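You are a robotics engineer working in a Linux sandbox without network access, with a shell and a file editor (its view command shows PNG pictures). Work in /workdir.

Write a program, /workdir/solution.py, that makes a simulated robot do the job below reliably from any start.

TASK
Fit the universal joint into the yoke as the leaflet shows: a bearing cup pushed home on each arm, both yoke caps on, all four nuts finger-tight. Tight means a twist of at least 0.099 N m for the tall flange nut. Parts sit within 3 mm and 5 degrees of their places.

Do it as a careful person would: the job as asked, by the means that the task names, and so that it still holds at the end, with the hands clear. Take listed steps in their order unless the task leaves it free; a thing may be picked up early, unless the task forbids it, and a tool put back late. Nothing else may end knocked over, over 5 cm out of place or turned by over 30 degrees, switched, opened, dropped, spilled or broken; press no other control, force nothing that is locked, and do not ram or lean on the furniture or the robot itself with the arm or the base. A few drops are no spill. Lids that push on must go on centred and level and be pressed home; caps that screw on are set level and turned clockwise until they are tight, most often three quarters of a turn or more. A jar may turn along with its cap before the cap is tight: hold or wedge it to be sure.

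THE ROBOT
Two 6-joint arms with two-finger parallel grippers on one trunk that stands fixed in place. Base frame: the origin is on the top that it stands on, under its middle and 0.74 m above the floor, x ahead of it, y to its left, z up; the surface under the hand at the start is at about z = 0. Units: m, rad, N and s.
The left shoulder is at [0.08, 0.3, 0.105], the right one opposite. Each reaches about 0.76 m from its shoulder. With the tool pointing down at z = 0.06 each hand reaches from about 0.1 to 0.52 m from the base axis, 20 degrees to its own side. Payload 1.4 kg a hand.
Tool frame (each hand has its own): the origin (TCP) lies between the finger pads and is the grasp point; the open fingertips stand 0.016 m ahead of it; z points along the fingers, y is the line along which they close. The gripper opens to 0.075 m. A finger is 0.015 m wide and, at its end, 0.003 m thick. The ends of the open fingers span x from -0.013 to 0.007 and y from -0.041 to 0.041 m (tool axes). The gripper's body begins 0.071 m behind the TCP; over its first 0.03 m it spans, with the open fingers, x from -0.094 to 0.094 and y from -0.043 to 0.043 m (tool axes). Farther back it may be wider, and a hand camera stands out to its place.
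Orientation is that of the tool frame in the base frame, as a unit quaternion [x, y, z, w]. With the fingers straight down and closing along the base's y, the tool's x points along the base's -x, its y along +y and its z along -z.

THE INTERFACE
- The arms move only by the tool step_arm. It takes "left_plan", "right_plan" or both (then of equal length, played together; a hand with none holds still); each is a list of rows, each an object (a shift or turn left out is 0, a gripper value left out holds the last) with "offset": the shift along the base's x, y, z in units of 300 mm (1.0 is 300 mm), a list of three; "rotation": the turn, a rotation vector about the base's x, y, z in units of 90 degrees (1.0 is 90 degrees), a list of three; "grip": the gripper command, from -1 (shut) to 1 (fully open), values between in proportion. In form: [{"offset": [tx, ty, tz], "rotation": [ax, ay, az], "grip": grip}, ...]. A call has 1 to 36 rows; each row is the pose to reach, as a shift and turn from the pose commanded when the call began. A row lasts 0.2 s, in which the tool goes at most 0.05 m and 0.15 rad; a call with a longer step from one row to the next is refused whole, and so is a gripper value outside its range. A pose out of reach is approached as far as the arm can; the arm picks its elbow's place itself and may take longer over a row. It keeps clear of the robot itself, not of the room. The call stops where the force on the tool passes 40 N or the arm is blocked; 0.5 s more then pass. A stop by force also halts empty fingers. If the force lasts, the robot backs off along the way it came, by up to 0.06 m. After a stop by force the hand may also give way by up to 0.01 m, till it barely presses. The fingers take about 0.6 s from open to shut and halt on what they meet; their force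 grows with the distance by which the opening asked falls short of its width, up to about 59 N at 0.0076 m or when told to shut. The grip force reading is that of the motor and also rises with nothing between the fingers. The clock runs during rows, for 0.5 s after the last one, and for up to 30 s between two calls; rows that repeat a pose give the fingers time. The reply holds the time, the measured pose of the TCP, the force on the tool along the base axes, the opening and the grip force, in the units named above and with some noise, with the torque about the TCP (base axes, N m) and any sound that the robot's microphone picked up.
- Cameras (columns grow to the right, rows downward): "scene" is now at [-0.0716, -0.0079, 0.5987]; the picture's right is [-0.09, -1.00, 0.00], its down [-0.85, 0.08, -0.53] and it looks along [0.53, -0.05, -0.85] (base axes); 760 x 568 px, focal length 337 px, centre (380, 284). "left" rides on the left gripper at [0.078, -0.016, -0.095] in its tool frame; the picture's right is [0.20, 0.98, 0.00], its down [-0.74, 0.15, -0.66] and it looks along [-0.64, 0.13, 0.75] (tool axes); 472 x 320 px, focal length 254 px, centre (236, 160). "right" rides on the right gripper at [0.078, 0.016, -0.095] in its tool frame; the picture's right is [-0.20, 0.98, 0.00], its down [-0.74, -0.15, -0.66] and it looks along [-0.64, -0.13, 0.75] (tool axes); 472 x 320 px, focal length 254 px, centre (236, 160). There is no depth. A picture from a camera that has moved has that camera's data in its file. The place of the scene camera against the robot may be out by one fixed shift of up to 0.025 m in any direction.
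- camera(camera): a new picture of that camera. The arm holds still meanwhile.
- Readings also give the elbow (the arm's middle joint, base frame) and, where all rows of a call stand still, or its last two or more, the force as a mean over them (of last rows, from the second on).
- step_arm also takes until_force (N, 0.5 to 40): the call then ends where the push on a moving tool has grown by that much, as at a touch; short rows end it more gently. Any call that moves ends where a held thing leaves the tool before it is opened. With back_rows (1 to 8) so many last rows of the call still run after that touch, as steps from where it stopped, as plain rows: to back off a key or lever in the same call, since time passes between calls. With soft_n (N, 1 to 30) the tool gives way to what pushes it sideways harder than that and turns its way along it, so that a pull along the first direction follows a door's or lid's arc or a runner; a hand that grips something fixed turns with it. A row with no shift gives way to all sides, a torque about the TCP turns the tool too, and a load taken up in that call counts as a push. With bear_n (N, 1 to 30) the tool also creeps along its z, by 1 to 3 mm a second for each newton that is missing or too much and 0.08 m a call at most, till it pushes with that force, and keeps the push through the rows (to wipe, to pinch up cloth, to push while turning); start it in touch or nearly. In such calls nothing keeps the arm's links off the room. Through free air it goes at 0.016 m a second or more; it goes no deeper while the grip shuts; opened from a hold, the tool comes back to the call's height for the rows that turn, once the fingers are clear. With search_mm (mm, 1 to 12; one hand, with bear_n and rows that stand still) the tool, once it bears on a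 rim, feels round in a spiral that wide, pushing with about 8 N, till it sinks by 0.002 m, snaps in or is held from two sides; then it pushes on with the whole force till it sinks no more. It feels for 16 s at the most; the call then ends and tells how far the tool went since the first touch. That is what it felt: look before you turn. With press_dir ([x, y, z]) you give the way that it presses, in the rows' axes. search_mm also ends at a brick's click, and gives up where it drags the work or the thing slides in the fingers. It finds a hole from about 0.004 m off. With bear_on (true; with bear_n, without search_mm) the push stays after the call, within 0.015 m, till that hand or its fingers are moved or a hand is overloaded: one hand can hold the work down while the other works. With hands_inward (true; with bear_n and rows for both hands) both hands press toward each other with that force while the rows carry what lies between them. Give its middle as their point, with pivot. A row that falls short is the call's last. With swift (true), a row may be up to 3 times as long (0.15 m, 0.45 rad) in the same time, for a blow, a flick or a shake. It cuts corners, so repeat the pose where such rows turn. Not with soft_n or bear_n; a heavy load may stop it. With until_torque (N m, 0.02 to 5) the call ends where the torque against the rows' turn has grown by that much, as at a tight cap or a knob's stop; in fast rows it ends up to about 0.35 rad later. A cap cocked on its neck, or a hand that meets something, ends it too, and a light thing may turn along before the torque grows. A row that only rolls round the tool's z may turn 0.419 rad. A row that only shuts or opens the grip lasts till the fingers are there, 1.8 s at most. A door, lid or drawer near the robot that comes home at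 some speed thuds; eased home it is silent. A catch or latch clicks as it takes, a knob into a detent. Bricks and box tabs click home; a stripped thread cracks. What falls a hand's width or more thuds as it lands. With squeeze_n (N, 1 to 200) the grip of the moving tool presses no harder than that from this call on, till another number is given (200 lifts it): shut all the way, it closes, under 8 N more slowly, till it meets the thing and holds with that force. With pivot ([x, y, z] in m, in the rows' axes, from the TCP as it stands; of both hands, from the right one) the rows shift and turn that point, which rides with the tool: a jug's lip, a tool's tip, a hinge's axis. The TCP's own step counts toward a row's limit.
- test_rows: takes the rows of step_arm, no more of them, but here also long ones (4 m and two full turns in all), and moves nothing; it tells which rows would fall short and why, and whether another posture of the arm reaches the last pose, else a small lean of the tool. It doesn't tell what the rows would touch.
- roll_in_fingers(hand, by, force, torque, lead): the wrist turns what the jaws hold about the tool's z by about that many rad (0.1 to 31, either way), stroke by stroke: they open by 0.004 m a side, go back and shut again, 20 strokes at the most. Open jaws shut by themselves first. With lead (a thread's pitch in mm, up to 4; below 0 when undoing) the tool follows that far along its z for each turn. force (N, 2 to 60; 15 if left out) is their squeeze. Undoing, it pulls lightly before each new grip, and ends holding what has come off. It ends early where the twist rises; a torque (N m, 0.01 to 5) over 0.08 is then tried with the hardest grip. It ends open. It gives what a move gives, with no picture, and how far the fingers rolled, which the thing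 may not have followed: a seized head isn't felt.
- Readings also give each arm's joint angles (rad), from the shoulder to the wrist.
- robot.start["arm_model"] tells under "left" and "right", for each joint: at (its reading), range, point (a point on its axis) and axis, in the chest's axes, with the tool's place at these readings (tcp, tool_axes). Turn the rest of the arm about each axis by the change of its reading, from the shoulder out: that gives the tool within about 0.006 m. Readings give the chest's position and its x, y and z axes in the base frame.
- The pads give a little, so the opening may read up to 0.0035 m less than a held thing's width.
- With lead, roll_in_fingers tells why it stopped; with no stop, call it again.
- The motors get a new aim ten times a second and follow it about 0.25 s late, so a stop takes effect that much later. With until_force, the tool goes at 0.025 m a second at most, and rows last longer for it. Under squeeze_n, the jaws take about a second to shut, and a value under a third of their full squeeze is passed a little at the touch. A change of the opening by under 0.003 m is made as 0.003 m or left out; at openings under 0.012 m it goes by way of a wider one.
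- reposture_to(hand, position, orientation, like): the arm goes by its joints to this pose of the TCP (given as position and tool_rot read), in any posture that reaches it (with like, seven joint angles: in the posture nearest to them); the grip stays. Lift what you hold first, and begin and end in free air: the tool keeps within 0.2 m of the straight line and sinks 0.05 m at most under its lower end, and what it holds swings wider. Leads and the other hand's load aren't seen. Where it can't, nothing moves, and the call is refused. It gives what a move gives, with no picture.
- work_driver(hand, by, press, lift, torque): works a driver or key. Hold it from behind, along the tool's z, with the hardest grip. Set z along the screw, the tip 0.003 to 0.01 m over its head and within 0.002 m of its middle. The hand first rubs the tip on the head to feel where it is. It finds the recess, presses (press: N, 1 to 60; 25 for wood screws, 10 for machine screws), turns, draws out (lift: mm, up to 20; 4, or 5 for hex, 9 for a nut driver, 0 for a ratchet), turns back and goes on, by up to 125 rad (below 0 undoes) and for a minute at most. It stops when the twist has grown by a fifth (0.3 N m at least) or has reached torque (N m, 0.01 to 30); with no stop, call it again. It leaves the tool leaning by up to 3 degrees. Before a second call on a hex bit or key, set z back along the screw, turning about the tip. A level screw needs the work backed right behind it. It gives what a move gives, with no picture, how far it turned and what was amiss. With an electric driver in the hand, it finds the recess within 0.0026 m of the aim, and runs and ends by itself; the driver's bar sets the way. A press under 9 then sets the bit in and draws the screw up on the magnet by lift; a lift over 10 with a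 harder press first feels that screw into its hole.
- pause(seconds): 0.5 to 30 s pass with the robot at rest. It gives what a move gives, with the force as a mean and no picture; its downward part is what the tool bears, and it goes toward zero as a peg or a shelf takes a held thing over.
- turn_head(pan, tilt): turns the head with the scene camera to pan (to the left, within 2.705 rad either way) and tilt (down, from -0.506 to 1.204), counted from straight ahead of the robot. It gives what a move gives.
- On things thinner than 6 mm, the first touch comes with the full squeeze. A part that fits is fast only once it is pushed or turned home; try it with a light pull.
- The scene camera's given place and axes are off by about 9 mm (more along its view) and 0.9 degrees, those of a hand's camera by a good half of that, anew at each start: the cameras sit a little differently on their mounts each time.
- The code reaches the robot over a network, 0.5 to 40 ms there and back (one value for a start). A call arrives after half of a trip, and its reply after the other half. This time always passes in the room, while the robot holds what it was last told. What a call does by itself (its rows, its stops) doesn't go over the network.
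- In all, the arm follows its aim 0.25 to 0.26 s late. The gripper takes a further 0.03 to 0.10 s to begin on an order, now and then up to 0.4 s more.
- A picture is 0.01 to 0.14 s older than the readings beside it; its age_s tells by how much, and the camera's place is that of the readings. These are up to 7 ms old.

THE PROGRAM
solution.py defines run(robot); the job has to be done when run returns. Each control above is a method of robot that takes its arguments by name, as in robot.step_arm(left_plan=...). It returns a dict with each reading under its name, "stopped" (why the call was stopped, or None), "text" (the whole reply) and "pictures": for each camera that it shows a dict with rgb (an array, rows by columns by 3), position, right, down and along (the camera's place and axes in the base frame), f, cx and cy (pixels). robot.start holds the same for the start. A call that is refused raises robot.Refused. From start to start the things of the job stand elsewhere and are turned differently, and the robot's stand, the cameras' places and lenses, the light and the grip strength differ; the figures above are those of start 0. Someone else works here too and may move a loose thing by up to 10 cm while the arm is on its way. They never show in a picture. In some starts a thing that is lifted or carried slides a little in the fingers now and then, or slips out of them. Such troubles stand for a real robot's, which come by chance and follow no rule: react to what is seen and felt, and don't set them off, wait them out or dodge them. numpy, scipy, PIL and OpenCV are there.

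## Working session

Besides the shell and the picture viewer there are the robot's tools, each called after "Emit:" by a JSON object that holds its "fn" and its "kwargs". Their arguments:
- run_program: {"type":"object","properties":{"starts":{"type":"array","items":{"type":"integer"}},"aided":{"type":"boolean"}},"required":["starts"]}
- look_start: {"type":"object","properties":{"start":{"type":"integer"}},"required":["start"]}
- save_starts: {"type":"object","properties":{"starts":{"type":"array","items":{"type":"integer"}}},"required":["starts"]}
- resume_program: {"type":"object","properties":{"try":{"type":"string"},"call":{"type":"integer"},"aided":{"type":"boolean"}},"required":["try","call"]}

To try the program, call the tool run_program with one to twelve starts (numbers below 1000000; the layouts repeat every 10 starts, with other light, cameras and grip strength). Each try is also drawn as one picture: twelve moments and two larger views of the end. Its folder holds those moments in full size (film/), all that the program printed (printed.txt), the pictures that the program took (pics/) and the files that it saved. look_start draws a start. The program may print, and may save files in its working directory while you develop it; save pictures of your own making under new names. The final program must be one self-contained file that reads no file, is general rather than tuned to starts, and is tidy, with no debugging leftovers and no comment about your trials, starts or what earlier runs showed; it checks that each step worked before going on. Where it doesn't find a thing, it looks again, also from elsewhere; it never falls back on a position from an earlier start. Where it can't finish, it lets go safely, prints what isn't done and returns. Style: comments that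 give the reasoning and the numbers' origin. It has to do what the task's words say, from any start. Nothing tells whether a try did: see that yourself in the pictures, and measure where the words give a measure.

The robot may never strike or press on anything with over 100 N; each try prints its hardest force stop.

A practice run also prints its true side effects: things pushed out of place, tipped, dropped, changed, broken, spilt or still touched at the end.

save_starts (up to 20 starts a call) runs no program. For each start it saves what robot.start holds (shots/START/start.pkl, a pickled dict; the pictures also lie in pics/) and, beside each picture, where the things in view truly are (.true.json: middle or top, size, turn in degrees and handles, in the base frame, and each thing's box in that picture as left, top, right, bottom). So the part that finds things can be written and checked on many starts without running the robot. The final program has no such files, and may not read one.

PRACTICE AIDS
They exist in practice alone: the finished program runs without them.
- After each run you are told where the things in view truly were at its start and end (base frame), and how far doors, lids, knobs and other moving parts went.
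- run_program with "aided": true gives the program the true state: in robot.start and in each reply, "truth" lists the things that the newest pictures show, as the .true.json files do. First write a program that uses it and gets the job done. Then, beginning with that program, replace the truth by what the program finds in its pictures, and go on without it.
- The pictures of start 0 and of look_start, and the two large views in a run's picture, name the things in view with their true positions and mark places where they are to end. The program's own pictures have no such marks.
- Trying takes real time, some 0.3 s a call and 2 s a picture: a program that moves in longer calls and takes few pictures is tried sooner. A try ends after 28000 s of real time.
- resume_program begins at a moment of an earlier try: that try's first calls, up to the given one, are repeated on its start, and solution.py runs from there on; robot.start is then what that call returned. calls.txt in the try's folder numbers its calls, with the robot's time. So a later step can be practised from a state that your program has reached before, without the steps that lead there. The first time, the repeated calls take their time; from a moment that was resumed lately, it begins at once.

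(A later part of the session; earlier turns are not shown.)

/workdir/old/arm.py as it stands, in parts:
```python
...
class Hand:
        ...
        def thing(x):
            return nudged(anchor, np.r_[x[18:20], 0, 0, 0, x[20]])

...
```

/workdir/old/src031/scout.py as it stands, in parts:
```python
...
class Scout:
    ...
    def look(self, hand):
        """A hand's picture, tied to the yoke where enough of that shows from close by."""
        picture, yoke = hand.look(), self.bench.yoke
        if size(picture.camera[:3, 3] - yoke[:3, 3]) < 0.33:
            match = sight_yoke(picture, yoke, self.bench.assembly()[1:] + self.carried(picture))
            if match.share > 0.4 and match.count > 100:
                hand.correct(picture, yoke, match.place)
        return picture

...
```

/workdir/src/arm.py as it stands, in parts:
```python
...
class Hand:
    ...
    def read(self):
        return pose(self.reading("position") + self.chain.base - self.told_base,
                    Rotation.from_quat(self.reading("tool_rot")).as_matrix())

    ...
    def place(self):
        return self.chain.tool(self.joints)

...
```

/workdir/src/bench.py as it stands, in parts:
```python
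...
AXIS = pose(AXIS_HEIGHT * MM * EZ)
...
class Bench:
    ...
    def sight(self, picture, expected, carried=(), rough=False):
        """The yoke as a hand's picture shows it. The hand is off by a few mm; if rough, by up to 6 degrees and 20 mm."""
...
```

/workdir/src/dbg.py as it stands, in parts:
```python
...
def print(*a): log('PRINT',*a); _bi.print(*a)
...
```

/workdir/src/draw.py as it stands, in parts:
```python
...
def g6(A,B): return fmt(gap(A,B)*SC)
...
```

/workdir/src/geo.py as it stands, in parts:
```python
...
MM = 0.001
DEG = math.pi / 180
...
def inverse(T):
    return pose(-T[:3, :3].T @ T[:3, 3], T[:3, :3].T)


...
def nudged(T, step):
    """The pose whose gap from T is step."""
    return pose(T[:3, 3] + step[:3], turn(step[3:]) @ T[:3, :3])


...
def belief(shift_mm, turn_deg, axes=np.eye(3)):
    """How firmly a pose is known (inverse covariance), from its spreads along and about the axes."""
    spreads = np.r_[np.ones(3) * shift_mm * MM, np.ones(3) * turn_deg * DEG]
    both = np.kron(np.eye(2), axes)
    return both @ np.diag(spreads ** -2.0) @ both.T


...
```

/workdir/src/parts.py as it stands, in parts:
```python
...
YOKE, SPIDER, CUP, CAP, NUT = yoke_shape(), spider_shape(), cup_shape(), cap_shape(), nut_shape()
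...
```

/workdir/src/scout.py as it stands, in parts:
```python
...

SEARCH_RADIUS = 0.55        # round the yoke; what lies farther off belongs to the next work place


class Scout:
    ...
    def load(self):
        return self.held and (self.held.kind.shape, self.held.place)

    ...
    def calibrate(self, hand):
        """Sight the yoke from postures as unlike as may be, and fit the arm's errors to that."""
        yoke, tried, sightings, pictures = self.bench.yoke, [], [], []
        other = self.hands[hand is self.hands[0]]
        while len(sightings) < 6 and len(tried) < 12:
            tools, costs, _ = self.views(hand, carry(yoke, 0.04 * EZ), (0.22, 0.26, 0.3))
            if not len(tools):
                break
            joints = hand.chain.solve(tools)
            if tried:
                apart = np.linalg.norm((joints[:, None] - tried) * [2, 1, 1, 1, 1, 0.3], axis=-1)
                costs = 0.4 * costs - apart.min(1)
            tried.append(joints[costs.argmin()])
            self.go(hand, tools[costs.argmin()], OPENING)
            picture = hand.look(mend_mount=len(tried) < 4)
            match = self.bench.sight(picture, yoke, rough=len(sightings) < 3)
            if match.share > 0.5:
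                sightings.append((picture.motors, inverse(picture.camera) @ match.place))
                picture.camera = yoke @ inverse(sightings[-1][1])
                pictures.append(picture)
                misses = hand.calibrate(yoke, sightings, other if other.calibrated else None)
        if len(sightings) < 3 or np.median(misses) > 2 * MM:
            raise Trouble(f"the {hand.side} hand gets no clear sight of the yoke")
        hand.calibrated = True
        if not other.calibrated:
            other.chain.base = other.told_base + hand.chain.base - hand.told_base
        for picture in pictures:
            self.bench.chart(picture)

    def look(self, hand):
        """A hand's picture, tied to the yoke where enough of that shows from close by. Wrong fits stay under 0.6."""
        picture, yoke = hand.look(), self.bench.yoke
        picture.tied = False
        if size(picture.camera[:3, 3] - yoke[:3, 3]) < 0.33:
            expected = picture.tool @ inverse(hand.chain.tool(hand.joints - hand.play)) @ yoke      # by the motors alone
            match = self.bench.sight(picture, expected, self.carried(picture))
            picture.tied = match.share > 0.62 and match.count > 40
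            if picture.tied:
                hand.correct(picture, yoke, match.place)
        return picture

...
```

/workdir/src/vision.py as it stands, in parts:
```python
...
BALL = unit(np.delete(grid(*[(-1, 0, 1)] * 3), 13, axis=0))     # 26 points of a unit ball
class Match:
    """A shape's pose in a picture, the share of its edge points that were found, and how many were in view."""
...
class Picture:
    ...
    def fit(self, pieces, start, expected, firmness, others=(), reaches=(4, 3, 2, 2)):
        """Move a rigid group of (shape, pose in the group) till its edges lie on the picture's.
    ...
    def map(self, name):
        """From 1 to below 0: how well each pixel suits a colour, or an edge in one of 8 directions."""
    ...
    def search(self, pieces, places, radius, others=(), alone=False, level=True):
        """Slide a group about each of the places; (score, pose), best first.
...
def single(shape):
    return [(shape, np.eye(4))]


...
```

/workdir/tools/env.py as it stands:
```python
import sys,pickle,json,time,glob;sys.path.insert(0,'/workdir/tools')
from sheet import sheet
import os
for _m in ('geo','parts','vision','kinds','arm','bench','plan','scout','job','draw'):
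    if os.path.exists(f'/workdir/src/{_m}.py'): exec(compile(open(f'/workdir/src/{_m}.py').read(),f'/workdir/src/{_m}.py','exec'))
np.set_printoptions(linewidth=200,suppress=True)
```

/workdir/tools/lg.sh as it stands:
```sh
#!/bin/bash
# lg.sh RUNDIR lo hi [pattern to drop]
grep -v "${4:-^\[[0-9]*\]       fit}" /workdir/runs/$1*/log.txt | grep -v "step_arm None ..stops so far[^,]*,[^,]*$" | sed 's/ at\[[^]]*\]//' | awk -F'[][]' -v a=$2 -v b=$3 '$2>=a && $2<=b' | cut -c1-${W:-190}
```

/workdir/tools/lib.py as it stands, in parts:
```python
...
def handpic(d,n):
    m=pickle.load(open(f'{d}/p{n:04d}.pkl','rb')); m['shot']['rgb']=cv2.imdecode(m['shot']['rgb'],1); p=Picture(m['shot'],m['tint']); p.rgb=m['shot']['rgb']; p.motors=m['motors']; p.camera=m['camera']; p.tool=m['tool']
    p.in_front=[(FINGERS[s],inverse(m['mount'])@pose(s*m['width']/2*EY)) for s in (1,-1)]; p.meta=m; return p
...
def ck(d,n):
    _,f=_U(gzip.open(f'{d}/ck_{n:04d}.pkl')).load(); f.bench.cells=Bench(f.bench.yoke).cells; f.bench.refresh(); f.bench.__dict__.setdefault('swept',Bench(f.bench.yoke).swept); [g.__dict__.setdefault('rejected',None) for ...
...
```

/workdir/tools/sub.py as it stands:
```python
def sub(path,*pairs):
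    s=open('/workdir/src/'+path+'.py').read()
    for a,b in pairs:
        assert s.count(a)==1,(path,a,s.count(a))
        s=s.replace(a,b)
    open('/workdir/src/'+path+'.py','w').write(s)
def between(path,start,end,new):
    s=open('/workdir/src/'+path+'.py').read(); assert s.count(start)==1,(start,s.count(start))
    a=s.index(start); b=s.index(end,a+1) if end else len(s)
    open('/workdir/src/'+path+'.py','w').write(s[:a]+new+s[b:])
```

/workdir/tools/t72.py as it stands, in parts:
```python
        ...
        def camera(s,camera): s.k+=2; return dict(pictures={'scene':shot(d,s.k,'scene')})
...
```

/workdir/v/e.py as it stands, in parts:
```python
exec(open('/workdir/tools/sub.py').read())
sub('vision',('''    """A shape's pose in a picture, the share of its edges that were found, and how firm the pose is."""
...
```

```bash
cd /workdir && export OMP_NUM_THREADS=1 && cat > tools/t103.py <<'EOF'
exec(open('/workdir/tools/lib.py').read())
import multiprocessing as mp
cs=pickle.load(open('/workdir/v/cal.pkl','rb')); old=pickle.load(open('/workdir/v/cal_old.pkl','rb'))
hard=[(c[0],c[1],n,s) for c,r in zip(cs,old) for n,s in zip(c[2],r) if s<0.76]
def parts(self,carried=()):
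    return single(YOKE) + [(thing.kind.shape, inverse(self.yoke) @ thing.place) for thing in self.firm], [(thing.kind.shape, thing.place) for thing in self.fitted if thing not in self.firm] + list(carried)
def wide(self,picture,expected,first):
    pieces,others=parts(self); best=first
    for _ in range(2):
        if best.share>0.72: break
        mid=best.place@AXIS
        places=[nudged(mid,np.r_[picture.camera[:3,2]*d*MM,v*3*DEG])@inverse(AXIS) for d in (-6,0,6) for v in np.vstack([np.zeros(3),BALL])]
        st=[s for _,s in picture.search(pieces,places,12,others,level=False)[:3]]
        best=max([best]+[picture.fit(pieces,s,expected,belief(20,4),others,(6,4,3,2,2)) for s in st],key=lambda m:m.share)
    return best
def tilted(self,picture,expected):
    pieces,others=parts(self); mid=expected@AXIS
    places=[nudged(mid,np.r_[picture.camera[:3,2]*d*MM,v*5*DEG])@inverse(AXIS) for d in (-16,0,16) for v in np.vstack([np.zeros(3),np.eye(3),-np.eye(3)])]
    st=[s for _,s in picture.search(pieces,places,70,others,level=False)[:3]]
    return max([picture.fit(pieces,s,expected,belief(20,4),others,(10,8,6,4,3,2,2)) for s in st],key=lambda m:m.share)
def job(h):
    d,last,n,s=h; f=ck(d,last); p=handpic(d,n); y=f.bench.yoke
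    m=f.bench.sight(p,y,rough=True); m2=wide(f.bench,p,y,m); m3=tilted(f.bench,p,y)
    m4=m
    for _ in range(2): m4=max(m4,f.bench.sight(p,m4.place,rough=True),key=lambda m:m.share)
    b=max((m,m2,m3,m4),key=lambda m:m.share)
    return f'{d[-12:]} {n} {len(f.bench.fitted)} old {s:.2f} rough {m.share:.2f} wide {m2.share:.2f} tilted {m3.share:.2f} again {m4.share:.2f}  off {g6(y@AXIS,b.place@AXIS)} err {g6(b.place@AXIS,m.place@AXIS)}'
if __name__=='__main__':
    with mp.Pool(2) as pool: print('\n'.join(pool.map(job,hard,1)))
EOF
time python3 tools/t103.py
```

```text
/044_start39 8 0 old 0.60 rough 0.60 wide 0.94 tilted 0.60 again 0.94  off [-19.6 -14.8 9.0 -1.8 1.4 -1.0] err [-1.7 -0.4 -0.4 0.3 -3.6 3.3]
/044_start42 58 1 old 0.73 rough 0.73 wide 0.73 tilted 0.60 again 0.89  off [-20.5 -4.6 -9.0 -2.2 -1.0 1.8] err [1.4 5.1 -4.3 1.0 0.3 0.5]
/044_start43 844 10 old 0.71 rough 0.71 wide 0.71 tilted 0.70 again 0.71  off [10.9 2.7 10.7 -0.7 -0.1 -0.4] err [0.0 0.0 0.0 0.0 0.0 0.0]
/044_start43 853 10 old 0.73 rough 0.75 wide 0.75 tilted 0.75 again 0.75  off [0.4 -0.2 -3.7 -0.3 0.5 0.1] err [0.0 0.0 0.0 0.0 0.0 0.0]
/044_start47 63 1 old 0.75 rough 0.75 wide 0.75 tilted 0.75 again 0.75  off [-8.5 3.4 4.3 1.3 1.5 -1.6] err [0.0 0.0 0.0 0.0 0.0 0.0]
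/044_start47 67 1 old 0.70 rough 0.70 wide 0.70 tilted 0.69 again 0.70  off [-3.8 -1.0 -3.1 -0.5 0.2 -0.4] err [0.0 0.0 -0.0 0.0 -0.0 -0.0]
/044_start47 74 1 old 0.73 rough 0.74 wide 0.74 tilted 0.74 again 0.74  off [2.8 -0.7 -1.2 -0.5 0.1 -0.8] err [-0.0 -0.1 0.0 0.0 -0.0 0.0]
/044_start48 7 0 old 0.66 rough 0.66 wide 0.92 tilted 0.55 again 0.92  off [-11.0 -20.5 0.3 -0.2 1.6 -3.1] err [-0.7 -0.8 -0.5 0.6 -1.7 2.0]
/044_start48 68 1 old 0.57 rough 0.57 wide 0.83 tilted 0.82 again 0.82  off [-21.1 2.4 6.1 1.2 -0.9 -2.3] err [-0.4 2.7 0.0 -3.2 -0.9 -2.9]
/044_start48 70 1 old 0.60 rough 0.60 wide 0.74 tilted 0.50 again 0.74  off [-32.2 11.3 -9.0 -9.0 2.7 2.5] err [1.8 4.5 -6.2 3.2 -2.7 -2.4]
/044_start48 74 1 old 0.58 rough 0.76 wide 0.76 tilted 0.75 again 0.76  off [-2.8 2.9 5.6 -1.8 -0.8 3.2] err [0.0 0.0 0.0 0.0 0.0 0.0]
/044_start48 76 1 old 0.76 rough 0.83 wide 0.83 tilted 0.83 again 0.83  off [3.2 -2.7 3.5 0.1 -1.7 2.8] err [0.0 0.0 0.0 0.0 0.0 0.0]
/044_start48 78 1 old 0.40 rough 0.86 wide 0.86 tilted 0.85 again 0.86  off [1.2 -5.0 -5.4 -3.0 2.4 2.4] err [0.0 -0.0 -0.0 0.0 -0.0 0.0]
/044_start48 80 1 old 0.74 rough 0.80 wide 0.80 tilted 0.80 again 0.80  off [1.5 -1.6 -0.7 -2.2 0.5 2.6] err [0.0 0.0 0.0 0.0 0.0 0.0]
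/047_start51 70 1 old 0.73 rough 0.73 wide 0.73 tilted 0.72 again 0.73  off [16.8 -9.7 4.9 0.4 0.7 -0.2] err [0.0 0.0 0.0 0.0 0.0 0.0]
/047_start55 61 1 old 0.62 rough 0.62 wide 0.79 tilted 0.57 again 0.78  off [-19.2 19.1 8.7 -1.6 0.4 -0.0] err [9.0 16.2 -13.2 0.3 1.1 -0.1]
/047_start56 64 1 old 0.47 rough 0.47 wide 0.82 tilted 0.42 again 0.82  off [-13.9 19.6 -4.7 3.4 -0.8 0.2] err [3.2 11.5 -21.8 -1.2 2.6 -2.5]
/047_start58 68 1 old 0.54 rough 0.54 wide 0.86 tilted 0.54 again 0.86  off [-20.9 22.3 -0.3 -0.0 0.1 -0.1] err [7.8 8.3 -9.0 -0.0 -2.7 -4.3]
/047_start59 63 1 old 0.73 rough 0.73 wide 0.73 tilted 0.73 again 0.73  off [1.3 -2.1 0.7 0.4 0.2 0.0] err [0.0 0.0 0.0 0.0 0.0 0.0]
/048_start61 71 1 old 0.61 rough 0.61 wide 0.86 tilted 0.85 again 0.86  off [30.2 -15.8 -7.2 -0.8 -0.3 0.2] err [2.9 -2.6 0.1 3.6 3.3 4.9]
/048_start64 68 1 old 0.71 rough 0.71 wide 0.71 tilted 0.71 again 0.72  off [4.4 -0.9 2.2 0.6 1.3 -0.6] err [0.0 0.0 -0.0 0.0 0.0 0.0]
/048_start64 72 1 old 0.72 rough 0.72 wide 0.72 tilted 0.72 again 0.72  off [3.4 -0.5 -0.1 -0.4 0.2 -0.8] err [0.0 0.0 -0.0 -0.0 -0.0 -0.0]
/048_start64 76 1 old 0.73 rough 0.74 wide 0.74 tilted 0.74 again 0.74  off [-0.8 0.8 -1.4 0.0 0.9 0.3] err [-0.0 -0.0 0.0 -0.0 0.0 -0.0]
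/048_start64 78 1 old 0.72 rough 0.73 wide 0.73 tilted 0.72 again 0.73  off [-0.5 0.8 -0.7 0.3 0.7 0.1] err [0.0 0.0 0.0 0.0 0.0 0.0]
/048_start66 65 1 old 0.74 rough 0.74 wide 0.74 tilted 0.75 again 0.75  off [-21.2 -3.6 0.9 0.9 3.2 -3.8] err [-0.0 0.0 -0.0 -0.0 0.0 0.0]
/048_start66 68 1 old 0.68 rough 0.68 wide 0.75 tilted 0.76 again 0.75  off [-19.8 23.2 -5.3 4.8 -0.1 0.6] err [0.6 -0.1 -0.8 0.0 1.5 0.2]
/048_start67 61 1 old 0.75 rough 0.75 wide 0.75 tilted 0.75 again 0.76  off [-1.2 -1.8 -4.2 -1.1 1.0 -0.4] err [-0.0 -0.0 0.0 0.0 -0.0 0.0]
/048_start68 368 6 old 0.71 rough 0.71 wide 0.71 tilted 0.71 again 0.72  off [14.2 18.4 -10.7 3.2 1.5 -2.1] err [-0.0 0.0 0.0 -0.0 -0.0 0.0]
/048_start69 8 0 old 0.58 rough 0.58 wide 0.91 tilted 0.66 again 0.92  off [-20.6 -6.7 9.1 -1.9 1.4 -0.2] err [-2.0 -2.0 -2.7 -0.8 -6.2 4.4]
050_start101 86 1 old 0.69 rough 0.69 wide 0.69 tilted 0.68 again 0.69  off [23.5 -16.6 5.9 -0.3 0.8 -0.3] err [0.0 0.0 0.0 0.0 0.0 0.0]
050_start101 88 1 old 0.74 rough 0.74 wide 0.74 tilted 0.74 again 0.76  off [1.6 0.0 -2.9 -0.9 1.2 -0.1] err [0.0 -0.0 -0.0 0.0 -0.0 -0.0]
050_start101 90 1 old 0.75 rough 0.75 wide 0.75 tilted 0.75 again 0.75  off [1.3 0.9 1.0 0.3 0.2 0.3] err [0.0 0.0 -0.0 -0.0 -0.0 -0.0]
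050_start105 61 1 old 0.75 rough 0.75 wide 0.75 tilted 0.74 again 0.75  off [-12.8 7.4 7.2 2.0 -5.0 3.2] err [0.0 0.0 0.0 0.0 0.0 0.0]
050_start105 63 1 old 0.73 rough 0.73 wide 0.73 tilted 0.73 again 0.73  off [-17.3 16.0 5.7 -1.5 0.6 -0.5] err [0.0 0.0 -0.0 0.0 -0.0 -0.0]
050_start106 53 1 old 0.55 rough 0.55 wide 0.73 tilted 0.72 again 0.74  off [-22.7 -3.6 1.3 1.0 3.2 -4.3] err [4.3 9.9 -6.2 0.7 0.4 1.2]
050_start106 56 1 old 0.68 rough 0.68 wide 0.82 tilted 0.82 again 0.82  off [-12.6 9.3 1.0 2.8 -0.8 -0.5] err [1.0 -0.3 -1.3 -0.1 1.7 0.2]
050_start106 60 1 old 0.73 rough 0.81 wide 0.81 tilted 0.81 again 0.81  off [-2.6 4.5 2.3 2.3 -0.4 1.2] err [0.0 0.0 0.0 0.0 0.0 0.0]
050_start106 68 1 old 0.76 rough 0.76 wide 0.76 tilted 0.76 again 0.77  off [7.2 -17.8 -2.1 -1.6 -0.9 -0.3] err [-0.0 -0.0 0.0 0.0 -0.0 0.0]
050_start107 62 1 old 0.67 rough 0.67 wide 0.69 tilted 0.68 again 0.69  off [-4.0 -3.4 -4.1 -0.6 0.5 -0.4] err [0.1 0.2 -0.1 0.0 -0.1 -0.0]
050_start107 66 1 old 0.75 rough 0.75 wide 0.75 tilted 0.75 again 0.75  off [1.4 0.1 0.9 -0.3 0.3 -0.5] err [-0.0 -0.0 -0.0 0.0 0.0 0.0]
050_start107 68 1 old 0.72 rough 0.70 wide 0.70 tilted 0.70 again 0.70  off [1.0 -1.0 -0.3 0.2 0.1 -0.4] err [0.3 0.8 -0.7 -1.4 0.6 -0.2]
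050_start108 7 0 old 0.54 rough 0.54 wide 0.86 tilted 0.53 again 0.86  off [-20.2 1.6 -0.7 0.1 1.7 -1.7] err [-1.6 -0.8 -1.3 -0.7 -4.6 3.6]
050_start108 79 1 old 0.53 rough 0.53 wide 0.80 tilted 0.80 again 0.81  off [-15.0 21.5 9.5 3.9 -0.4 -1.1] err [0.1 5.4 -3.6 -2.6 -0.7 -6.1]
050_start108 81 1 old 0.52 rough 0.52 wide 0.82 tilted 0.51 again 0.83  off [14.4 -12.2 22.7 8.6 -9.7 2.8] err [8.8 8.4 -9.8 -5.1 3.5 2.5]
050_start108 85 1 old 0.46 rough 0.86 wide 0.86 tilted 0.85 again 0.86  off [1.2 -13.6 5.2 2.0 2.4 -1.2] err [0.0 0.0 0.0 0.0 0.0 0.0]
050_start108 91 1 old 0.75 rough 0.82 wide 0.82 tilted 0.82 again 0.82  off [-1.8 -1.3 8.6 2.4 -1.9 0.2] err [-0.0 -0.0 -0.0 0.0 0.0 -0.0]
real	0m48.413s
user	1m34.082s
sys	0m0.354s
```

```bash
cd /workdir && python3 - <<'EOF'
exec(open('/workdir/tools/sub.py').read())
sub('scout',('''            match = self.bench.sight(picture, yoke, rough=len(sightings) < 3)
            if match.share > 0.5:
''','''            match = Match(yoke, 0.0, 0)
            for _ in range(3):      # a fit that has locked on to some wrong edges is still the better start
                match = max(match, self.bench.sight(picture, match.place, rough=True), key=lambda one: one.share)
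            if match.share > TRUE_SHARE:
'''),
('''SEARCH_RADIUS = 0.55        # round the yoke; what lies farther off belongs to the next work place
''','''SEARCH_RADIUS = 0.55        # round the yoke; what lies farther off belongs to the next work place
TRUE_SHARE = 0.62           # of the yoke's edges; a wrong fit finds up to 0.6 of them, a right one about 0.8
'''),
(''' where enough of that shows from close by. Wrong fits stay under 0.6."""''',''' where enough of that shows from close by."""'''),
('match.share > 0.62 and','match.share > TRUE_SHARE and'))
EOF
grep -n PRINT runs/050_start10[0126]/log.txt runs/050_start110/log.txt | cut -c1-150
```

```text
runs/050_start100/log.txt:891:[316] PRINT Working on the second cap: stopped in row 6 (right hand): the held thing left the tool; the commanded pose i
runs/050_start100/log.txt:894:[317] PRINT Working on the second cap: the cap has slipped out of the fingers.
runs/050_start100/log.txt:1550:[493] PRINT Working on the first nut: the first nut does not go in.
runs/050_start100/log.txt:1712:[527] PRINT Working on the first nut: the nut does not lie as it seemed to.
runs/050_start100/log.txt:1833:[563] PRINT Working on the first nut: stopped in row 5 (right hand): the held thing left the tool; the commanded pose i
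runs/050_start100/log.txt:1837:[564] PRINT Working on the first nut: the nut has slipped out of the fingers.
runs/050_start100/log.txt:2552:[1051] PRINT The joint is fitted and the nuts are tight.
runs/050_start101/log.txt:72:[37] PRINT Working on the spider: stopped in row 7 (left hand): the held thing left the tool; the commanded pose is now t
runs/050_start101/log.txt:75:[38] PRINT Working on the spider: the spider has slipped out of the fingers.
runs/050_start101/log.txt:273:[113] PRINT Working on the cup of the first saddle: the cup did not come down as it should.
runs/050_start101/log.txt:275:[114] PRINT Working on the cup of the first saddle: the cup has slipped out of the fingers.
runs/050_start101/log.txt:511:[192] PRINT Working on the cup of the second saddle: the cup has slipped out of the fingers.
runs/050_start101/log.txt:1666:[632] PRINT Working on the second nut: there is no way to take the nut.
runs/050_start101/log.txt:2142:[917] PRINT Working on the fourth nut: there is no way to take the nut.
runs/050_start101/log.txt:2571:[1120] PRINT The joint is fitted and the nuts are tight.
runs/050_start102/log.txt:1248:[447] PRINT Working on the first nut: the hand met something.
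runs/050_start102/log.txt:2219:[1019] PRINT The joint is fitted and the nuts are tight.
runs/050_start106/log.txt:117:[64] PRINT Looking for a cup: the right hand gets no clear sight of the yoke.
runs/050_start106/log.txt:710:[266] PRINT Working on the cup of the first free arm: stopped in row 4 (right hand): the held thing left the tool; the c
runs/050_start106/log.txt:714:[267] PRINT Working on the cup of the first free arm: the cup has slipped out of the fingers.
runs/050_start106/log.txt:2318:[1060] PRINT The joint is fitted and the nuts are tight.
runs/050_start110/log.txt:254:[112] PRINT Working on the cup of the first saddle: the cup has slipped out of the fingers.
runs/050_start110/log.txt:301:[129] PRINT Working on the cup of the first saddle: the fingers did not close on the cup as they should.
runs/050_start110/log.txt:2208:[1032] PRINT The joint is fitted and the nuts are tight.
```

```bash
cd /workdir && W=200 tools/lg.sh 050_start101 100 114; echo; W=200 tools/lg.sh 050_start101 184 192; echo; W=200 tools/lg.sh 050_start110 100 129
```

```text
[100]    glide ->  (0.0s) miss[0.1 -0.9 2.4 0.3 0.1 -0.1] w=41.0 g=0.2 F=[1.6, 1.1, 1.1] M=[-0.07, 0.01, -0.02]
[101]       locate merit 1.16
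[101]    relocate -> [443.4 -283.8 15.5 0.0 -0.1 39.2] (0.2s) 
[102]    glide ->  (0.0s) miss[-0.1 0.8 0.9 0.2 -0.4 0.6] w=41.0 g=0.1 F=[0.5, -1.2, 1.5] M=[0.02, 0.01, 0.0]
[103]       locate merit 1.04
[103]    relocate -> [443.3 -281.9 14.4 -0.0 -0.0 39.0] (0.2s) 
[104]    glide ->  (0.0s) miss[1.1 0.4 -0.6 0.2 -0.0 -0.0] w=41.0 g=0.0 F=[-1.2, -1.1, 0.8] M=[0.0, 0.03, 0.02]
[105]       locate merit 1.09
[105]    relocate -> [443.7 -281.8 13.9 -0.1 0.3 39.5] (0.2s) 
[106]    open_to 0 ->  (0.0s) w=26.2 g=28.7 F=[1.7, 0.1, 1.5] M=[0.02, 0.0, -0.01]
[107]    open_to 0 ->  (0.0s) w=25.9 g=49.2 F=[3.3, -0.2, 3.3] M=[0.02, 0.0, 0.01]
[108]    glide ->  (0.0s) miss[-0.1 -0.3 -1.8 0.0 -0.0 -0.0] w=25.9 g=49.9 F=[3.7, 0.7, -0.2] M=[-0.02, -0.06, -0.02]
[108] > put t=204.5 real=335
[109]    watch ->  (0.1s) UNTIED held[-0.1 -0.1 1.1 -0.0 1.0 -0.2] off seat[-210.1 -40.1 -20.3] 
[109]    put -> Choice(4.7 right w=None short=None  place[292.0 -340.0 13.5 0.0 0.0 90.0]) (0.0s) 
[109] > put_down Choice(4.7 right w=None short=None  place[292.0 -340.0 13.5 0.0 0.0 90.0]) t=204.5 real=335
[110]    travel ->  (0.1s) right miss[-0.4 -0.2 1.1 -0.3 0.1 -0.4] q=[5 -8 126 62 -1 -84] w=25.9 g=49.0 F=[2.7, 0.1, 0.4] M=[0.02, 0.0, -0.05]
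[111]    watch ->  (0.2s) UNTIED held[0.1 -0.2 1.1 -0.0 2.0 -0.1] off seat[-144.1 109.0 -16.7] 
[112]     step_arm stopped in row 6 (right hand): the held thing left the tool; the commanded pose is now the measured one ['stopped in row 6 (right hand): the held thing left the tool; the commanded 
[112]    glide -> stopped in row 6 (right hand): the held thing left the tool; the commanded pose is now the measured one (0.0s) miss[0.6 -3.9 5.8 -1.4 -0.2 -0.0] w=0.0 g=38.7 F=[2.2, 2.0, 9.2] M=[0.0
[113]    glide ->  (0.0s) miss[-1.6 1.0 -2.9 0.4 0.2 0.0] w=0.0 g=39.0 F=[0.1, 0.9, -1.7] M=[-0.06, -0.03, -0.04]
[113] PRINT Working on the cup of the first saddle: the cup did not come down as it should.
[113] > put t=212.1 real=352
[114] PRINT Working on the cup of the first saddle: the cup has slipped out of the fingers.
[114] > pick t=212.1 real=357
[114] > inspect [320.2 -194.6 8.0] cup 0.0000 t=212.1 real=357
[114] > visit [320.2 -194.6 8.0] t=212.1 real=357

[184] > confirm  cup[298.9 -339.9 13.3 0.0 0.0 87.5]  t=340.4 real=575
[184]    identify  [298.9 -339.9 13.3] -> cup[295.2 -342.3 13.3 0.0 0.0 96.9]  (2.4s) 
[184]       locate merit 1.17
[184]    relocate -> [295.1 -342.4 9.7 -0.4 0.3 96.4] (0.1s) 
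[185]    glide ->  (0.0s) miss[-0.6 -0.8 0.8 -0.1 0.0 -0.6] w=41.0 g=0.1 F=[-0.3, 0.2, 1.5] M=[-0.02, 0.02, -0.02]
[186]       locate merit 1.27
[186]    relocate -> [294.8 -342.7 8.2 -0.8 0.7 94.4] (0.2s) 
[187]    glide ->  (0.0s) miss[0.4 0.1 -0.1 0.2 0.1 0.6] w=41.0 g=0.1 F=[-0.8, -0.4, 0.9] M=[0.07, 0.03, 0.04]
[188]       locate merit 1.28
[188]    relocate -> [294.9 -342.2 8.7 -1.0 0.9 94.2] (0.2s) 
[189]    open_to 0 ->  (0.0s) w=25.3 g=28.9 F=[-0.4, 0.4, -0.1] M=[0.0, -0.02, 0.03]
[190]    open_to 0 ->  (0.0s) w=25.3 g=48.9 F=[1.7, 0.4, 0.0] M=[0.0, 0.03, 0.0]
[191]     step_arm stopped in row 7 (right hand): the held thing left the tool; the commanded pose is now the measured one ['stopped in row 7 (right hand): the held thing left the tool; the commanded 
[191]    glide -> stopped in row 7 (right hand): the held thing left the tool; the commanded pose is now the measured one (0.0s) miss[-0.1 0.8 -0.9 0.0 0.0 0.2] w=0.0 g=39.2 F=[-0.2, 0.7, -2.6] M=[-0.
[191] > put t=350.4 real=592
[192] PRINT Working on the cup of the second saddle: the cup has slipped out of the fingers.
[192] > pick t=350.4 real=595
[192] > inspect [493.1 -328.4 8.0] cup 0.0000 t=350.4 real=595
[192] > visit [493.1 -328.4 8.0] t=350.4 real=595

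[100] > confirm  cup[256.8 -364.4 13.5 -0.0 -0.0 -119.8]  t=189.3 real=295
[100]    identify  [256.8 -364.4 13.5] -> cup[264.1 -370.0 13.3 -0.0 -0.0 -118.4]  (2.2s) 
[100]       locate merit 1.43
[100]    relocate -> [264.1 -370.0 12.2 0.6 0.4 -118.7] (0.1s) 
[100] > pick t=189.3 real=301
[100]    find cup [256.8 -364.4 13.5] -> cup[264.1 -370.0 13.5 -0.0 -0.0 -118.7]  (0.0s) 
[100]    pick cup[264.1 -370.0 13.5 -0.0 -0.0 -118.7]  -> Choice(3.9 right w=0.027 short=None grasp[-8.0 0.0 12.6 180.0 0.0 0.0])
[101]    travel ->  (0.1s) right miss[-1.5 -0.1 0.3 0.2 0.4 -0.3] q=[-9 -9 128 62 -0 -70] w=40.8 g=0.1 F=[-2.9, 1.8, -0.6] M=[-0.07, -0.04, -0.04]
[102] > confirm  cup[264.1 -370.0 13.5 -0.0 -0.0 -118.7]  t=193.0 real=305
[102]    identify  [264.1 -370.0 13.5] -> cup[263.8 -370.0 13.3 -0.0 -0.0 -118.7]  (2.1s) 
[102]       locate merit 1.44
[102]    relocate -> [263.8 -370.0 12.2 0.7 0.4 -119.2] (0.1s) 
[103]    glide ->  (0.0s) miss[0.1 -0.2 0.2 -0.3 0.2 0.2] w=40.8 g=0.1 F=[0.2, 0.5, 1.1] M=[-0.08, 0.05, -0.05]
[104]       locate merit 1.44
[104]    relocate -> [264.5 -369.5 11.3 0.7 0.4 -118.8] (0.2s) 
[105]    glide ->  (0.0s) miss[-0.5 0.1 -1.1 -0.0 -0.1 -0.0] w=40.8 g=0.0 F=[3.0, -0.3, 1.1] M=[-0.02, 0.0, -0.03]
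[106]       locate merit 1.42
[106]    relocate -> [264.7 -369.8 11.7 0.8 0.5 -119.1] (0.2s) 
[107]    glide ->  (0.0s) miss[1.0 -0.5 -0.3 0.1 -0.2 0.1] w=40.8 g=0.0 F=[-1.6, 0.3, 0.4] M=[-0.06, 0.01, 0.01]
[108]       locate merit 1.38
[108]    relocate -> [264.8 -369.5 11.6 0.7 0.4 -119.4] (0.2s) 
[109]    open_to 0 ->  (0.0s) w=25.8 g=27.9 F=[-0.1, -0.2, 0.2] M=[0.01, 0.01, 0.0]
[110]    open_to 0 ->  (0.0s) w=25.5 g=46.0 F=[1.9, -0.8, -0.2] M=[0.0, -0.02, 0.03]
[111]     step_arm stopped in row 7 (right hand): the held thing left the tool; the commanded pose is now the measured one ['stopped in row 7 (right hand): the held thing left the tool; the commanded 
[111]    glide -> stopped in row 7 (right hand): the held thing left the tool; the commanded pose is now the measured one (0.0s) miss[-0.6 -0.1 -0.1 0.0 0.0 -0.0] w=5.1 g=0.1 F=[-0.9, 0.2, -1.4] M=[0.
[111] > put t=204.2 real=323
[112] PRINT Working on the cup of the first saddle: the cup has slipped out of the fingers.
[112] > pick t=204.2 real=325
[112] > inspect [423.8 -312.0 8.0] cup 0.0000 t=204.2 real=325
[112] > visit [423.8 -312.0 8.0] t=204.2 real=325
[113]    open_to 0.0750 ->  (0.0s) w=75.0 g=0.1 F=[-0.7, -0.7, -0.2] M=[0.0, -0.03, -0.01]
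[114]    travel ->  (0.1s) right miss[-0.1 0.9 0.4 0.4 -0.0 0.2] q=[-2 16 98 58 12 57] w=75.0 g=0.1 F=[-4.6, -0.5, -1.0] M=[0.04, 0.0, 0.01]
[115]    identify  [423.6 -312.2 8.0] cup 0.0000 -> cup[413.8 -323.9 21.3 0.0 0.0 52.6]  (2.4s) 
[115] < inspect 
[115]    find cup [264.8 -369.9 0.0] -> cup[413.8 -323.9 21.3 0.0 0.0 52.6]  (2.7s) 
[115]    pick cup[413.8 -323.9 21.3 0.0 0.0 52.6]  -> Choice(4.4 right w=0.027 short=None grasp[-15.6 0.0 9.2 0.0 150.0 0.0])
[116]    open_to 0.0410 ->  (0.0s) w=40.8 g=0.1 F=[-1.3, 0.4, -1.0] M=[-0.03, 0.02, -0.01]
[117]    travel ->  (0.1s) right miss[0.1 -1.2 -1.5 -0.2 0.2 -0.5] q=[-15 8 110 49 -27 -64] w=40.8 g=0.1 F=[1.1, -0.4, 0.5] M=[-0.02, 0.01, -0.06]
[118] > confirm  cup[413.8 -323.9 21.3 0.0 0.0 52.6]  t=222.9 real=348
[118]    identify  [413.8 -323.9 21.3] -> cup[414.4 -325.5 21.3 0.0 0.0 54.3]  (2.5s) 
[118]       locate merit 1.21
[118]    relocate -> [414.4 -325.5 18.1 0.0 -0.1 54.2] (0.1s) 
[119]    glide ->  (0.0s) miss[-1.4 0.4 1.9 0.1 -0.0 -0.2] w=40.8 g=0.0 F=[0.2, -0.3, 1.3] M=[0.01, 0.04, -0.04]
[120]       locate merit 1.35
[120]    relocate -> [414.7 -324.7 17.7 -0.0 0.0 54.2] (0.2s) 
[121]    glide ->  (0.0s) miss[0.3 0.4 -0.9 0.0 -0.2 0.3] w=40.8 g=0.1 F=[-2.7, 1.0, 0.7] M=[0.02, -0.03, -0.01]
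[122]       locate merit 1.45
[122]    relocate -> [414.5 -323.3 17.6 -0.0 0.1 54.4] (0.2s) 
[123]    glide ->  (0.0s) miss[0.8 -0.2 -0.6 0.0 -0.3 0.2] w=40.8 g=0.0 F=[-2.8, 0.5, 0.2] M=[0.06, -0.02, -0.02]
[124]       locate merit 1.43
[124]    relocate -> [415.0 -322.6 17.8 -0.0 0.1 54.6] (0.2s) 
[125]    glide ->  (0.0s) miss[0.3 0.4 -0.4 0.3 0.0 0.3] w=40.8 g=0.0 F=[-2.7, -0.6, -0.5] M=[0.0, -0.03, 0.01]
[126]       locate merit 1.46
[126]    relocate -> [415.2 -322.6 17.8 -0.0 0.1 54.7] (0.2s) 
[127]    open_to 0 ->  (0.0s) w=27.3 g=28.1 F=[0.4, -0.3, 0.7] M=[0.02, -0.1, -0.02]
[128]    open_to 0.0410 ->  (0.0s) w=41.1 g=0.0 F=[-0.4, -0.3, -2.3] M=[0.0, 0.0, 0.02]
[129]    glide ->  (0.0s) miss[-0.5 0.6 -2.3 -0.1 0.2 -0.0] w=41.1 g=0.0 F=[-0.5, 0.9, -1.4] M=[-0.01, 0.01, -0.08]
[129] PRINT Working on the cup of the first saddle: the fingers did not close on the cup as they should.
[129] > pick t=235.1 real=368
[129] > inspect [295.9 -461.7 8.0] cup 0.0000 t=235.1 real=368
[129] > visit [295.9 -461.7 8.0] t=235.1 real=368
```

```bash
cd /workdir && W=190 tools/lg.sh 050_start100 395 500 | grep -v -E "fit |glide|through" | head -90
```

```text
[395]       locate merit 0.96
[395]    relocate -> [241.2 -16.9 6.2 71.9 -70.5 -67.6] (0.1s) 
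[397]       locate merit 0.98
[397]    relocate -> [242.5 -17.5 6.2 71.8 -70.3 -67.7] (0.1s) 
[399]       locate merit 1.05
[399]    relocate -> [243.4 -17.7 6.2 71.5 -70.4 -68.1] (0.1s) 
[401]       locate merit 1.04
[401]    relocate -> [243.9 -17.7 5.9 70.6 -71.4 -69.3] (0.1s) 
[403]       locate merit 1.04
[403]    relocate -> [243.9 -17.6 5.8 70.8 -71.0 -69.1] (0.1s) 
[404]    open_to 0 ->  (0.0s) w=14.1 g=28.9 F=[0.8, 3.0, 0.9] M=[-0.02, 0.04, 0.01]
[405] > put t=667.5 real=1034
[406]    watch ->  (0.2s) held[0.1 0.0 -0.6 -0.0 0.8 0.1] off seat[-90.6 63.2 -56.7] 
[406]    put -> Choice(0.4 right w=None short=0.0  place[0.0 0.0 0.0 -0.0 -0.0 -120.0]) (0.0s) 
[406] > insert Choice(0.4 right w=None short=0.0  place[0.0 0.0 0.0 -0.0 -0.0 -120.0]) t=667.5 real=1034
[407]    travel ->  (0.3s) right miss[1.8 -1.1 -0.5 -0.4 -0.8 0.4] q=[2 4 123 67 -47 71] w=12.2 g=28.1 F=[0.2, 0.9, 1.2] M=[-0.03, -0.06, 0.02]
[407] > line_up Choice(0.4 right w=None short=0.0  place[0.0 0.0 0.0 -0.0 -0.0 -120.0]) [0.0 0.0 0.7] [2.3 0.0 13.0 -98.2 98.0 -44.8] t=673.5 real=1043
[408]    watch ->  (0.4s) held[0.0 0.2 0.0 0.2 0.0 0.1] off seat[-1.0 3.6 18.9] 
[408] > put t=673.5 real=1044
[409]    watch ->  (0.2s) held[-0.1 0.1 0.1 0.2 0.1 0.1] off seat[-1.2 3.7 18.8] 
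[409]    put -> Choice(0.5 right w=None short=0.0  place[0.0 0.0 0.0 0.0 0.0 120.0]) (0.0s) 
[409] > insert Choice(0.5 right w=None short=0.0  place[0.0 0.0 0.0 0.0 0.0 120.0]) t=673.5 real=1045
[411]    travel ->  (0.6s) right miss[-2.4 0.3 0.3 0.6 -0.3 -0.8] q=[74 -9 129 60 39 -90] w=12.2 g=27.8 F=[-0.8, 2.7, 0.1] M=[-0.01, 0.03, -0.03]
[411] > line_up Choice(0.5 right w=None short=0.0  place[0.0 0.0 0.0 0.0 0.0 120.0]) [0.0 0.0 0.7] [6.0 0.1 12.8 -104.6 104.5 -37.0] t=685.9 real=1061
[412]    watch ->  (0.2s) held[-0.3 0.1 0.5 0.1 0.1 0.0] off seat[-1.2 -2.2 14.1] 
[414]    watch ->  (0.2s) held[-0.4 0.1 0.5 0.2 0.1 0.1] off seat[-1.4 0.2 13.8] 
[416]    watch ->  (0.2s) held[-0.3 0.1 0.5 0.1 0.1 0.1] off seat[0.6 -0.2 11.6] 
[418]    watch ->  (0.2s) held[-0.3 0.1 0.4 0.1 0.2 0.2] off seat[0.3 0.5 9.8] 
[418] > work_in Choice(0.5 right w=None short=0.0  place[0.0 0.0 0.0 0.0 0.0 120.0]) [0.0 0.0 0.7] t=689.9 real=1070
[419]    press ->  (0.0s) 0.0N miss[0.6 -0.5 1.5 -0.1 -0.3 -0.0] w=12.2 g=27.6 F=[-3.3, 0.1, 6.7] M=[-0.06, -0.02, 0.01]
[420]    watch ->  (0.2s) held[-0.4 0.1 0.0 0.1 0.4 0.1] off seat[0.8 0.2 4.7] 
[421]    press ->  (0.0s) 2.0N miss[0.4 -0.1 0.1 -0.3 -0.1 -0.3] w=12.2 g=27.3 F=[-1.7, -0.6, 5.2] M=[0.0, -0.05, 0.02]
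[422]    watch ->  (0.2s) held[-0.2 0.1 -0.4 0.2 0.3 0.1] off seat[0.7 0.1 5.1] 
[423]    press ->  (0.0s) 4.0N miss[0.3 -0.2 -0.4 -0.4 0.0 -0.1] w=12.2 g=28.3 F=[-2.0, -2.6, 3.8] M=[0.0, -0.15, -0.02]
[424]    watch ->  (0.2s) held[-0.2 0.1 -0.5 0.2 0.3 0.1] off seat[0.7 0.1 4.9] 
[424] < work_in 0.0049
[425] > line_up Choice(0.5 right w=None short=0.0  place[0.0 0.0 0.0 0.0 0.0 120.0]) [-0.0 0.0 0.7] [6.0 0.1 12.8 -104.6 104.5 -37.0] t=703.5 real=1088
[426]    watch ->  (0.2s) held[-0.2 0.2 -0.4 0.1 0.2 0.2] off seat[0.2 0.8 12.0] 
[428]    watch ->  (0.5s) held[-0.3 0.1 -0.2 0.2 0.3 0.1] off seat[-0.8 -0.4 11.9] 
[430]    watch ->  (0.5s) held[1.1 0.2 -2.5 0.2 -0.3 0.1] off seat[-0.7 -1.1 13.4] 
[432]    watch ->  (0.2s) held[0.5 0.2 -1.7 0.2 -0.5 0.2] off seat[1.0 -0.1 8.1] 
[434]    watch ->  (0.2s) held[0.2 0.1 -1.2 0.2 -0.5 0.2] off seat[0.5 0.8 8.2] 
[436]    watch ->  (0.2s) held[-0.0 0.1 -0.7 0.2 -0.0 0.1] off seat[0.2 0.0 8.3] 
[436] > work_in Choice(0.5 right w=None short=0.0  place[0.0 0.0 0.0 0.0 0.0 120.0]) [-0.0 0.0 0.7] t=710.8 real=1102
[437]    press ->  (0.0s) 0.0N miss[0.0 0.1 2.4 -0.4 -0.5 -0.1] w=12.2 g=27.4 F=[0.3, 0.4, 3.4] M=[-0.01, 0.05, 0.03]
[438]    watch ->  (0.5s) held[-0.3 0.1 -0.9 0.2 0.1 0.1] off seat[-0.2 -0.4 4.6] 
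[439]    press ->  (0.0s) 2.0N miss[0.1 -0.3 0.2 -0.3 -0.2 -0.7] w=12.2 g=27.7 F=[0.1, 2.4, 1.6] M=[0.08, -0.04, 0.0]
[440]    watch ->  (0.2s) held[-0.2 0.1 -0.9 0.2 0.1 0.1] off seat[-0.2 -0.4 4.6] 
[441]    press ->  (0.0s) 4.0N miss[-1.0 -0.0 -0.6 -0.3 0.1 -0.5] w=12.2 g=28.0 F=[0.4, -1.7, 2.4] M=[-0.02, -0.14, -0.01]
[442]    watch ->  (0.4s) held[-0.2 0.2 -0.8 0.2 0.1 0.1] off seat[-0.1 -0.4 4.5] 
[442] < work_in 0.0045
[443] > line_up Choice(0.5 right w=None short=0.0  place[0.0 0.0 0.0 0.0 0.0 120.0]) [0.0 -0.0 0.7] [6.0 0.1 12.8 -104.6 104.5 -37.0] t=724.8 real=1122
[444]    watch ->  (0.5s) held[-0.3 0.1 -0.8 0.2 -0.1 0.1] off seat[-2.0 0.3 13.9] 
[446]    watch ->  (0.4s) held[-0.3 0.0 -0.8 0.2 -0.0 0.0] off seat[-0.9 -0.9 12.4] 
[448]    watch ->  (0.2s) held[-0.2 0.0 -1.0 0.2 -0.2 0.1] off seat[-0.0 -0.8 11.3] 
[450]    watch ->  (0.5s) held[-0.2 0.1 -0.9 0.2 -0.1 0.2] off seat[0.8 0.4 9.8] 
[452]    watch ->  (0.5s) held[-0.3 0.1 -0.9 0.2 -0.1 0.1] off seat[0.6 0.8 9.1] 
[454]    watch ->  (0.5s) held[-0.2 0.1 -1.0 0.2 -0.0 0.1] off seat[0.5 0.9 9.2] 
[454] > work_in Choice(0.5 right w=None short=0.0  place[0.0 0.0 0.0 0.0 0.0 120.0]) [0.0 -0.0 0.7] t=732.5 real=1137
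[455]    press ->  (0.0s) 0.0N miss[2.6 -0.8 6.1 -0.5 -1.9 0.1] w=12.2 g=27.4 F=[-1.0, 0.2, 6.3] M=[-0.03, 0.08, 0.01]
[456]    watch ->  (0.2s) held[-0.2 0.2 -1.1 0.2 -0.3 0.2] off seat[2.5 1.7 9.3] 
[457]    press ->  (0.0s) 2.0N miss[-0.9 0.2 -2.3 0.2 0.8 -0.1] w=12.2 g=27.8 F=[1.3, 1.6, 0.4] M=[-0.06, -0.01, -0.03]
[458]    watch ->  (0.5s) held[-0.2 0.0 -0.8 0.1 -0.2 0.1] off seat[-0.6 -0.7 5.7] 
[459]    press ->  (0.0s) 2.0N miss[-0.1 -1.1 1.0 -0.1 0.0 0.1] w=12.2 g=27.9 F=[-4.7, 3.6, 6.4] M=[-0.05, 0.04, -0.04]
[460]    watch ->  (0.2s) held[-0.1 0.1 -0.6 0.2 0.0 0.1] off seat[-0.2 -0.4 4.5] 
[461]    press ->  (0.0s) 2.0N miss[-0.3 -0.3 0.4 0.3 0.0 -0.1] w=12.2 g=27.4 F=[-2.9, 4.2, 5.0] M=[0.02, 0.02, 0.0]
[462]    watch ->  (0.5s) held[-0.2 0.1 -0.7 0.2 0.1 0.1] off seat[-0.2 -0.4 4.2] 
[463]    press ->  (0.0s) 4.0N miss[-0.8 0.1 -0.5 0.2 0.3 0.0] w=12.2 g=26.9 F=[-2.9, 4.0, 6.8] M=[-0.02, -0.01, -0.02]
[464]    watch ->  (0.5s) held[-0.2 0.1 -0.8 0.2 0.1 0.1] off seat[-0.2 -0.4 4.1] 
[464] < work_in 0.0041
[465] > line_up Choice(0.5 right w=None short=0.0  place[0.0 0.0 0.0 0.0 0.0 120.0]) [-0.1 0.0 0.7] [6.0 0.1 12.8 -104.6 104.5 -37.0] t=757.1 real=1171
[466]    watch ->  (0.5s) held[-0.1 0.1 -0.9 0.2 0.1 0.1] off seat[-0.6 -0.5 11.9] 
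[468]    watch ->  (0.4s) held[-0.0 0.1 -1.0 0.2 -0.0 0.1] off seat[0.9 -0.3 13.2] 
[470]    watch ->  (0.2s) held[-0.0 0.0 -1.0 0.1 -0.1 0.0] off seat[0.4 -0.9 11.7] 
[472]    watch ->  (0.2s) held[-0.0 0.1 -1.0 0.2 0.1 0.1] off seat[-0.2 -0.2 8.8] 
[472] > work_in Choice(0.5 right w=None short=0.0  place[0.0 0.0 0.0 0.0 0.0 120.0]) [-0.1 0.0 0.7] t=761.6 real=1179
[473]    press ->  (0.0s) 0.0N miss[0.1 -0.5 2.1 -0.3 -0.3 -0.2] w=12.2 g=28.1 F=[-1.2, 1.5, 4.3] M=[0.01, 0.14, -0.02]
[474]    watch ->  (0.5s) held[-0.0 0.1 -0.8 0.2 0.1 0.1] off seat[-0.2 -0.4 4.4] 
[475]    press ->  (0.0s) 2.0N miss[-0.3 -0.3 -0.1 0.1 -0.2 -0.3] w=12.2 g=27.4 F=[-1.4, 3.0, 4.6] M=[-0.03, 0.09, -0.05]
[476]    watch ->  (0.5s) held[-0.1 0.1 -0.7 0.2 0.5 0.1] off seat[-0.1 -0.4 4.1] 
[477]    press ->  (0.0s) 4.0N miss[-0.3 -0.3 -0.2 0.1 0.0 -0.1] w=12.2 g=27.2 F=[-1.0, -0.2, 3.3] M=[-0.04, -0.05, 0.0]
[478]    watch ->  (0.4s) held[-0.2 0.1 -0.7 0.2 0.3 0.1] off seat[-0.0 -0.3 3.9] 
[478] < work_in 0.0039
[479] > line_up Choice(0.5 right w=None short=0.0  place[0.0 0.0 0.0 0.0 0.0 120.0]) [0.1 -0.0 0.7] [6.0 0.1 12.8 -104.6 104.5 -37.0] t=775.9 real=1198
[480]    watch ->  (0.4s) held[-0.4 0.0 -0.4 0.1 0.2 0.1] off seat[0.2 0.7 14.4] 
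[482]    watch ->  (0.4s) held[-0.4 0.1 -0.5 0.2 0.1 0.1] off seat[0.1 -0.3 13.2] 
[484]    watch ->  (0.4s) held[-0.3 0.0 -0.5 0.2 0.3 0.1] off seat[0.5 -1.0 10.8] 
[486]    watch ->  (0.5s) held[-0.2 0.0 -0.8 0.1 0.3 0.1] off seat[0.1 -0.5 8.3] 
[486] > work_in Choice(0.5 right w=None short=0.0  place[0.0 0.0 0.0 0.0 0.0 120.0]) [0.1 -0.0 0.7] t=780.5 real=1206
[487]    press ->  (0.0s) 0.0N miss[-0.3 -0.6 1.6 -0.2 -0.3 -0.1] w=12.2 g=27.5 F=[0.1, 0.3, 3.9] M=[0.0, 0.12, 0.0]
```

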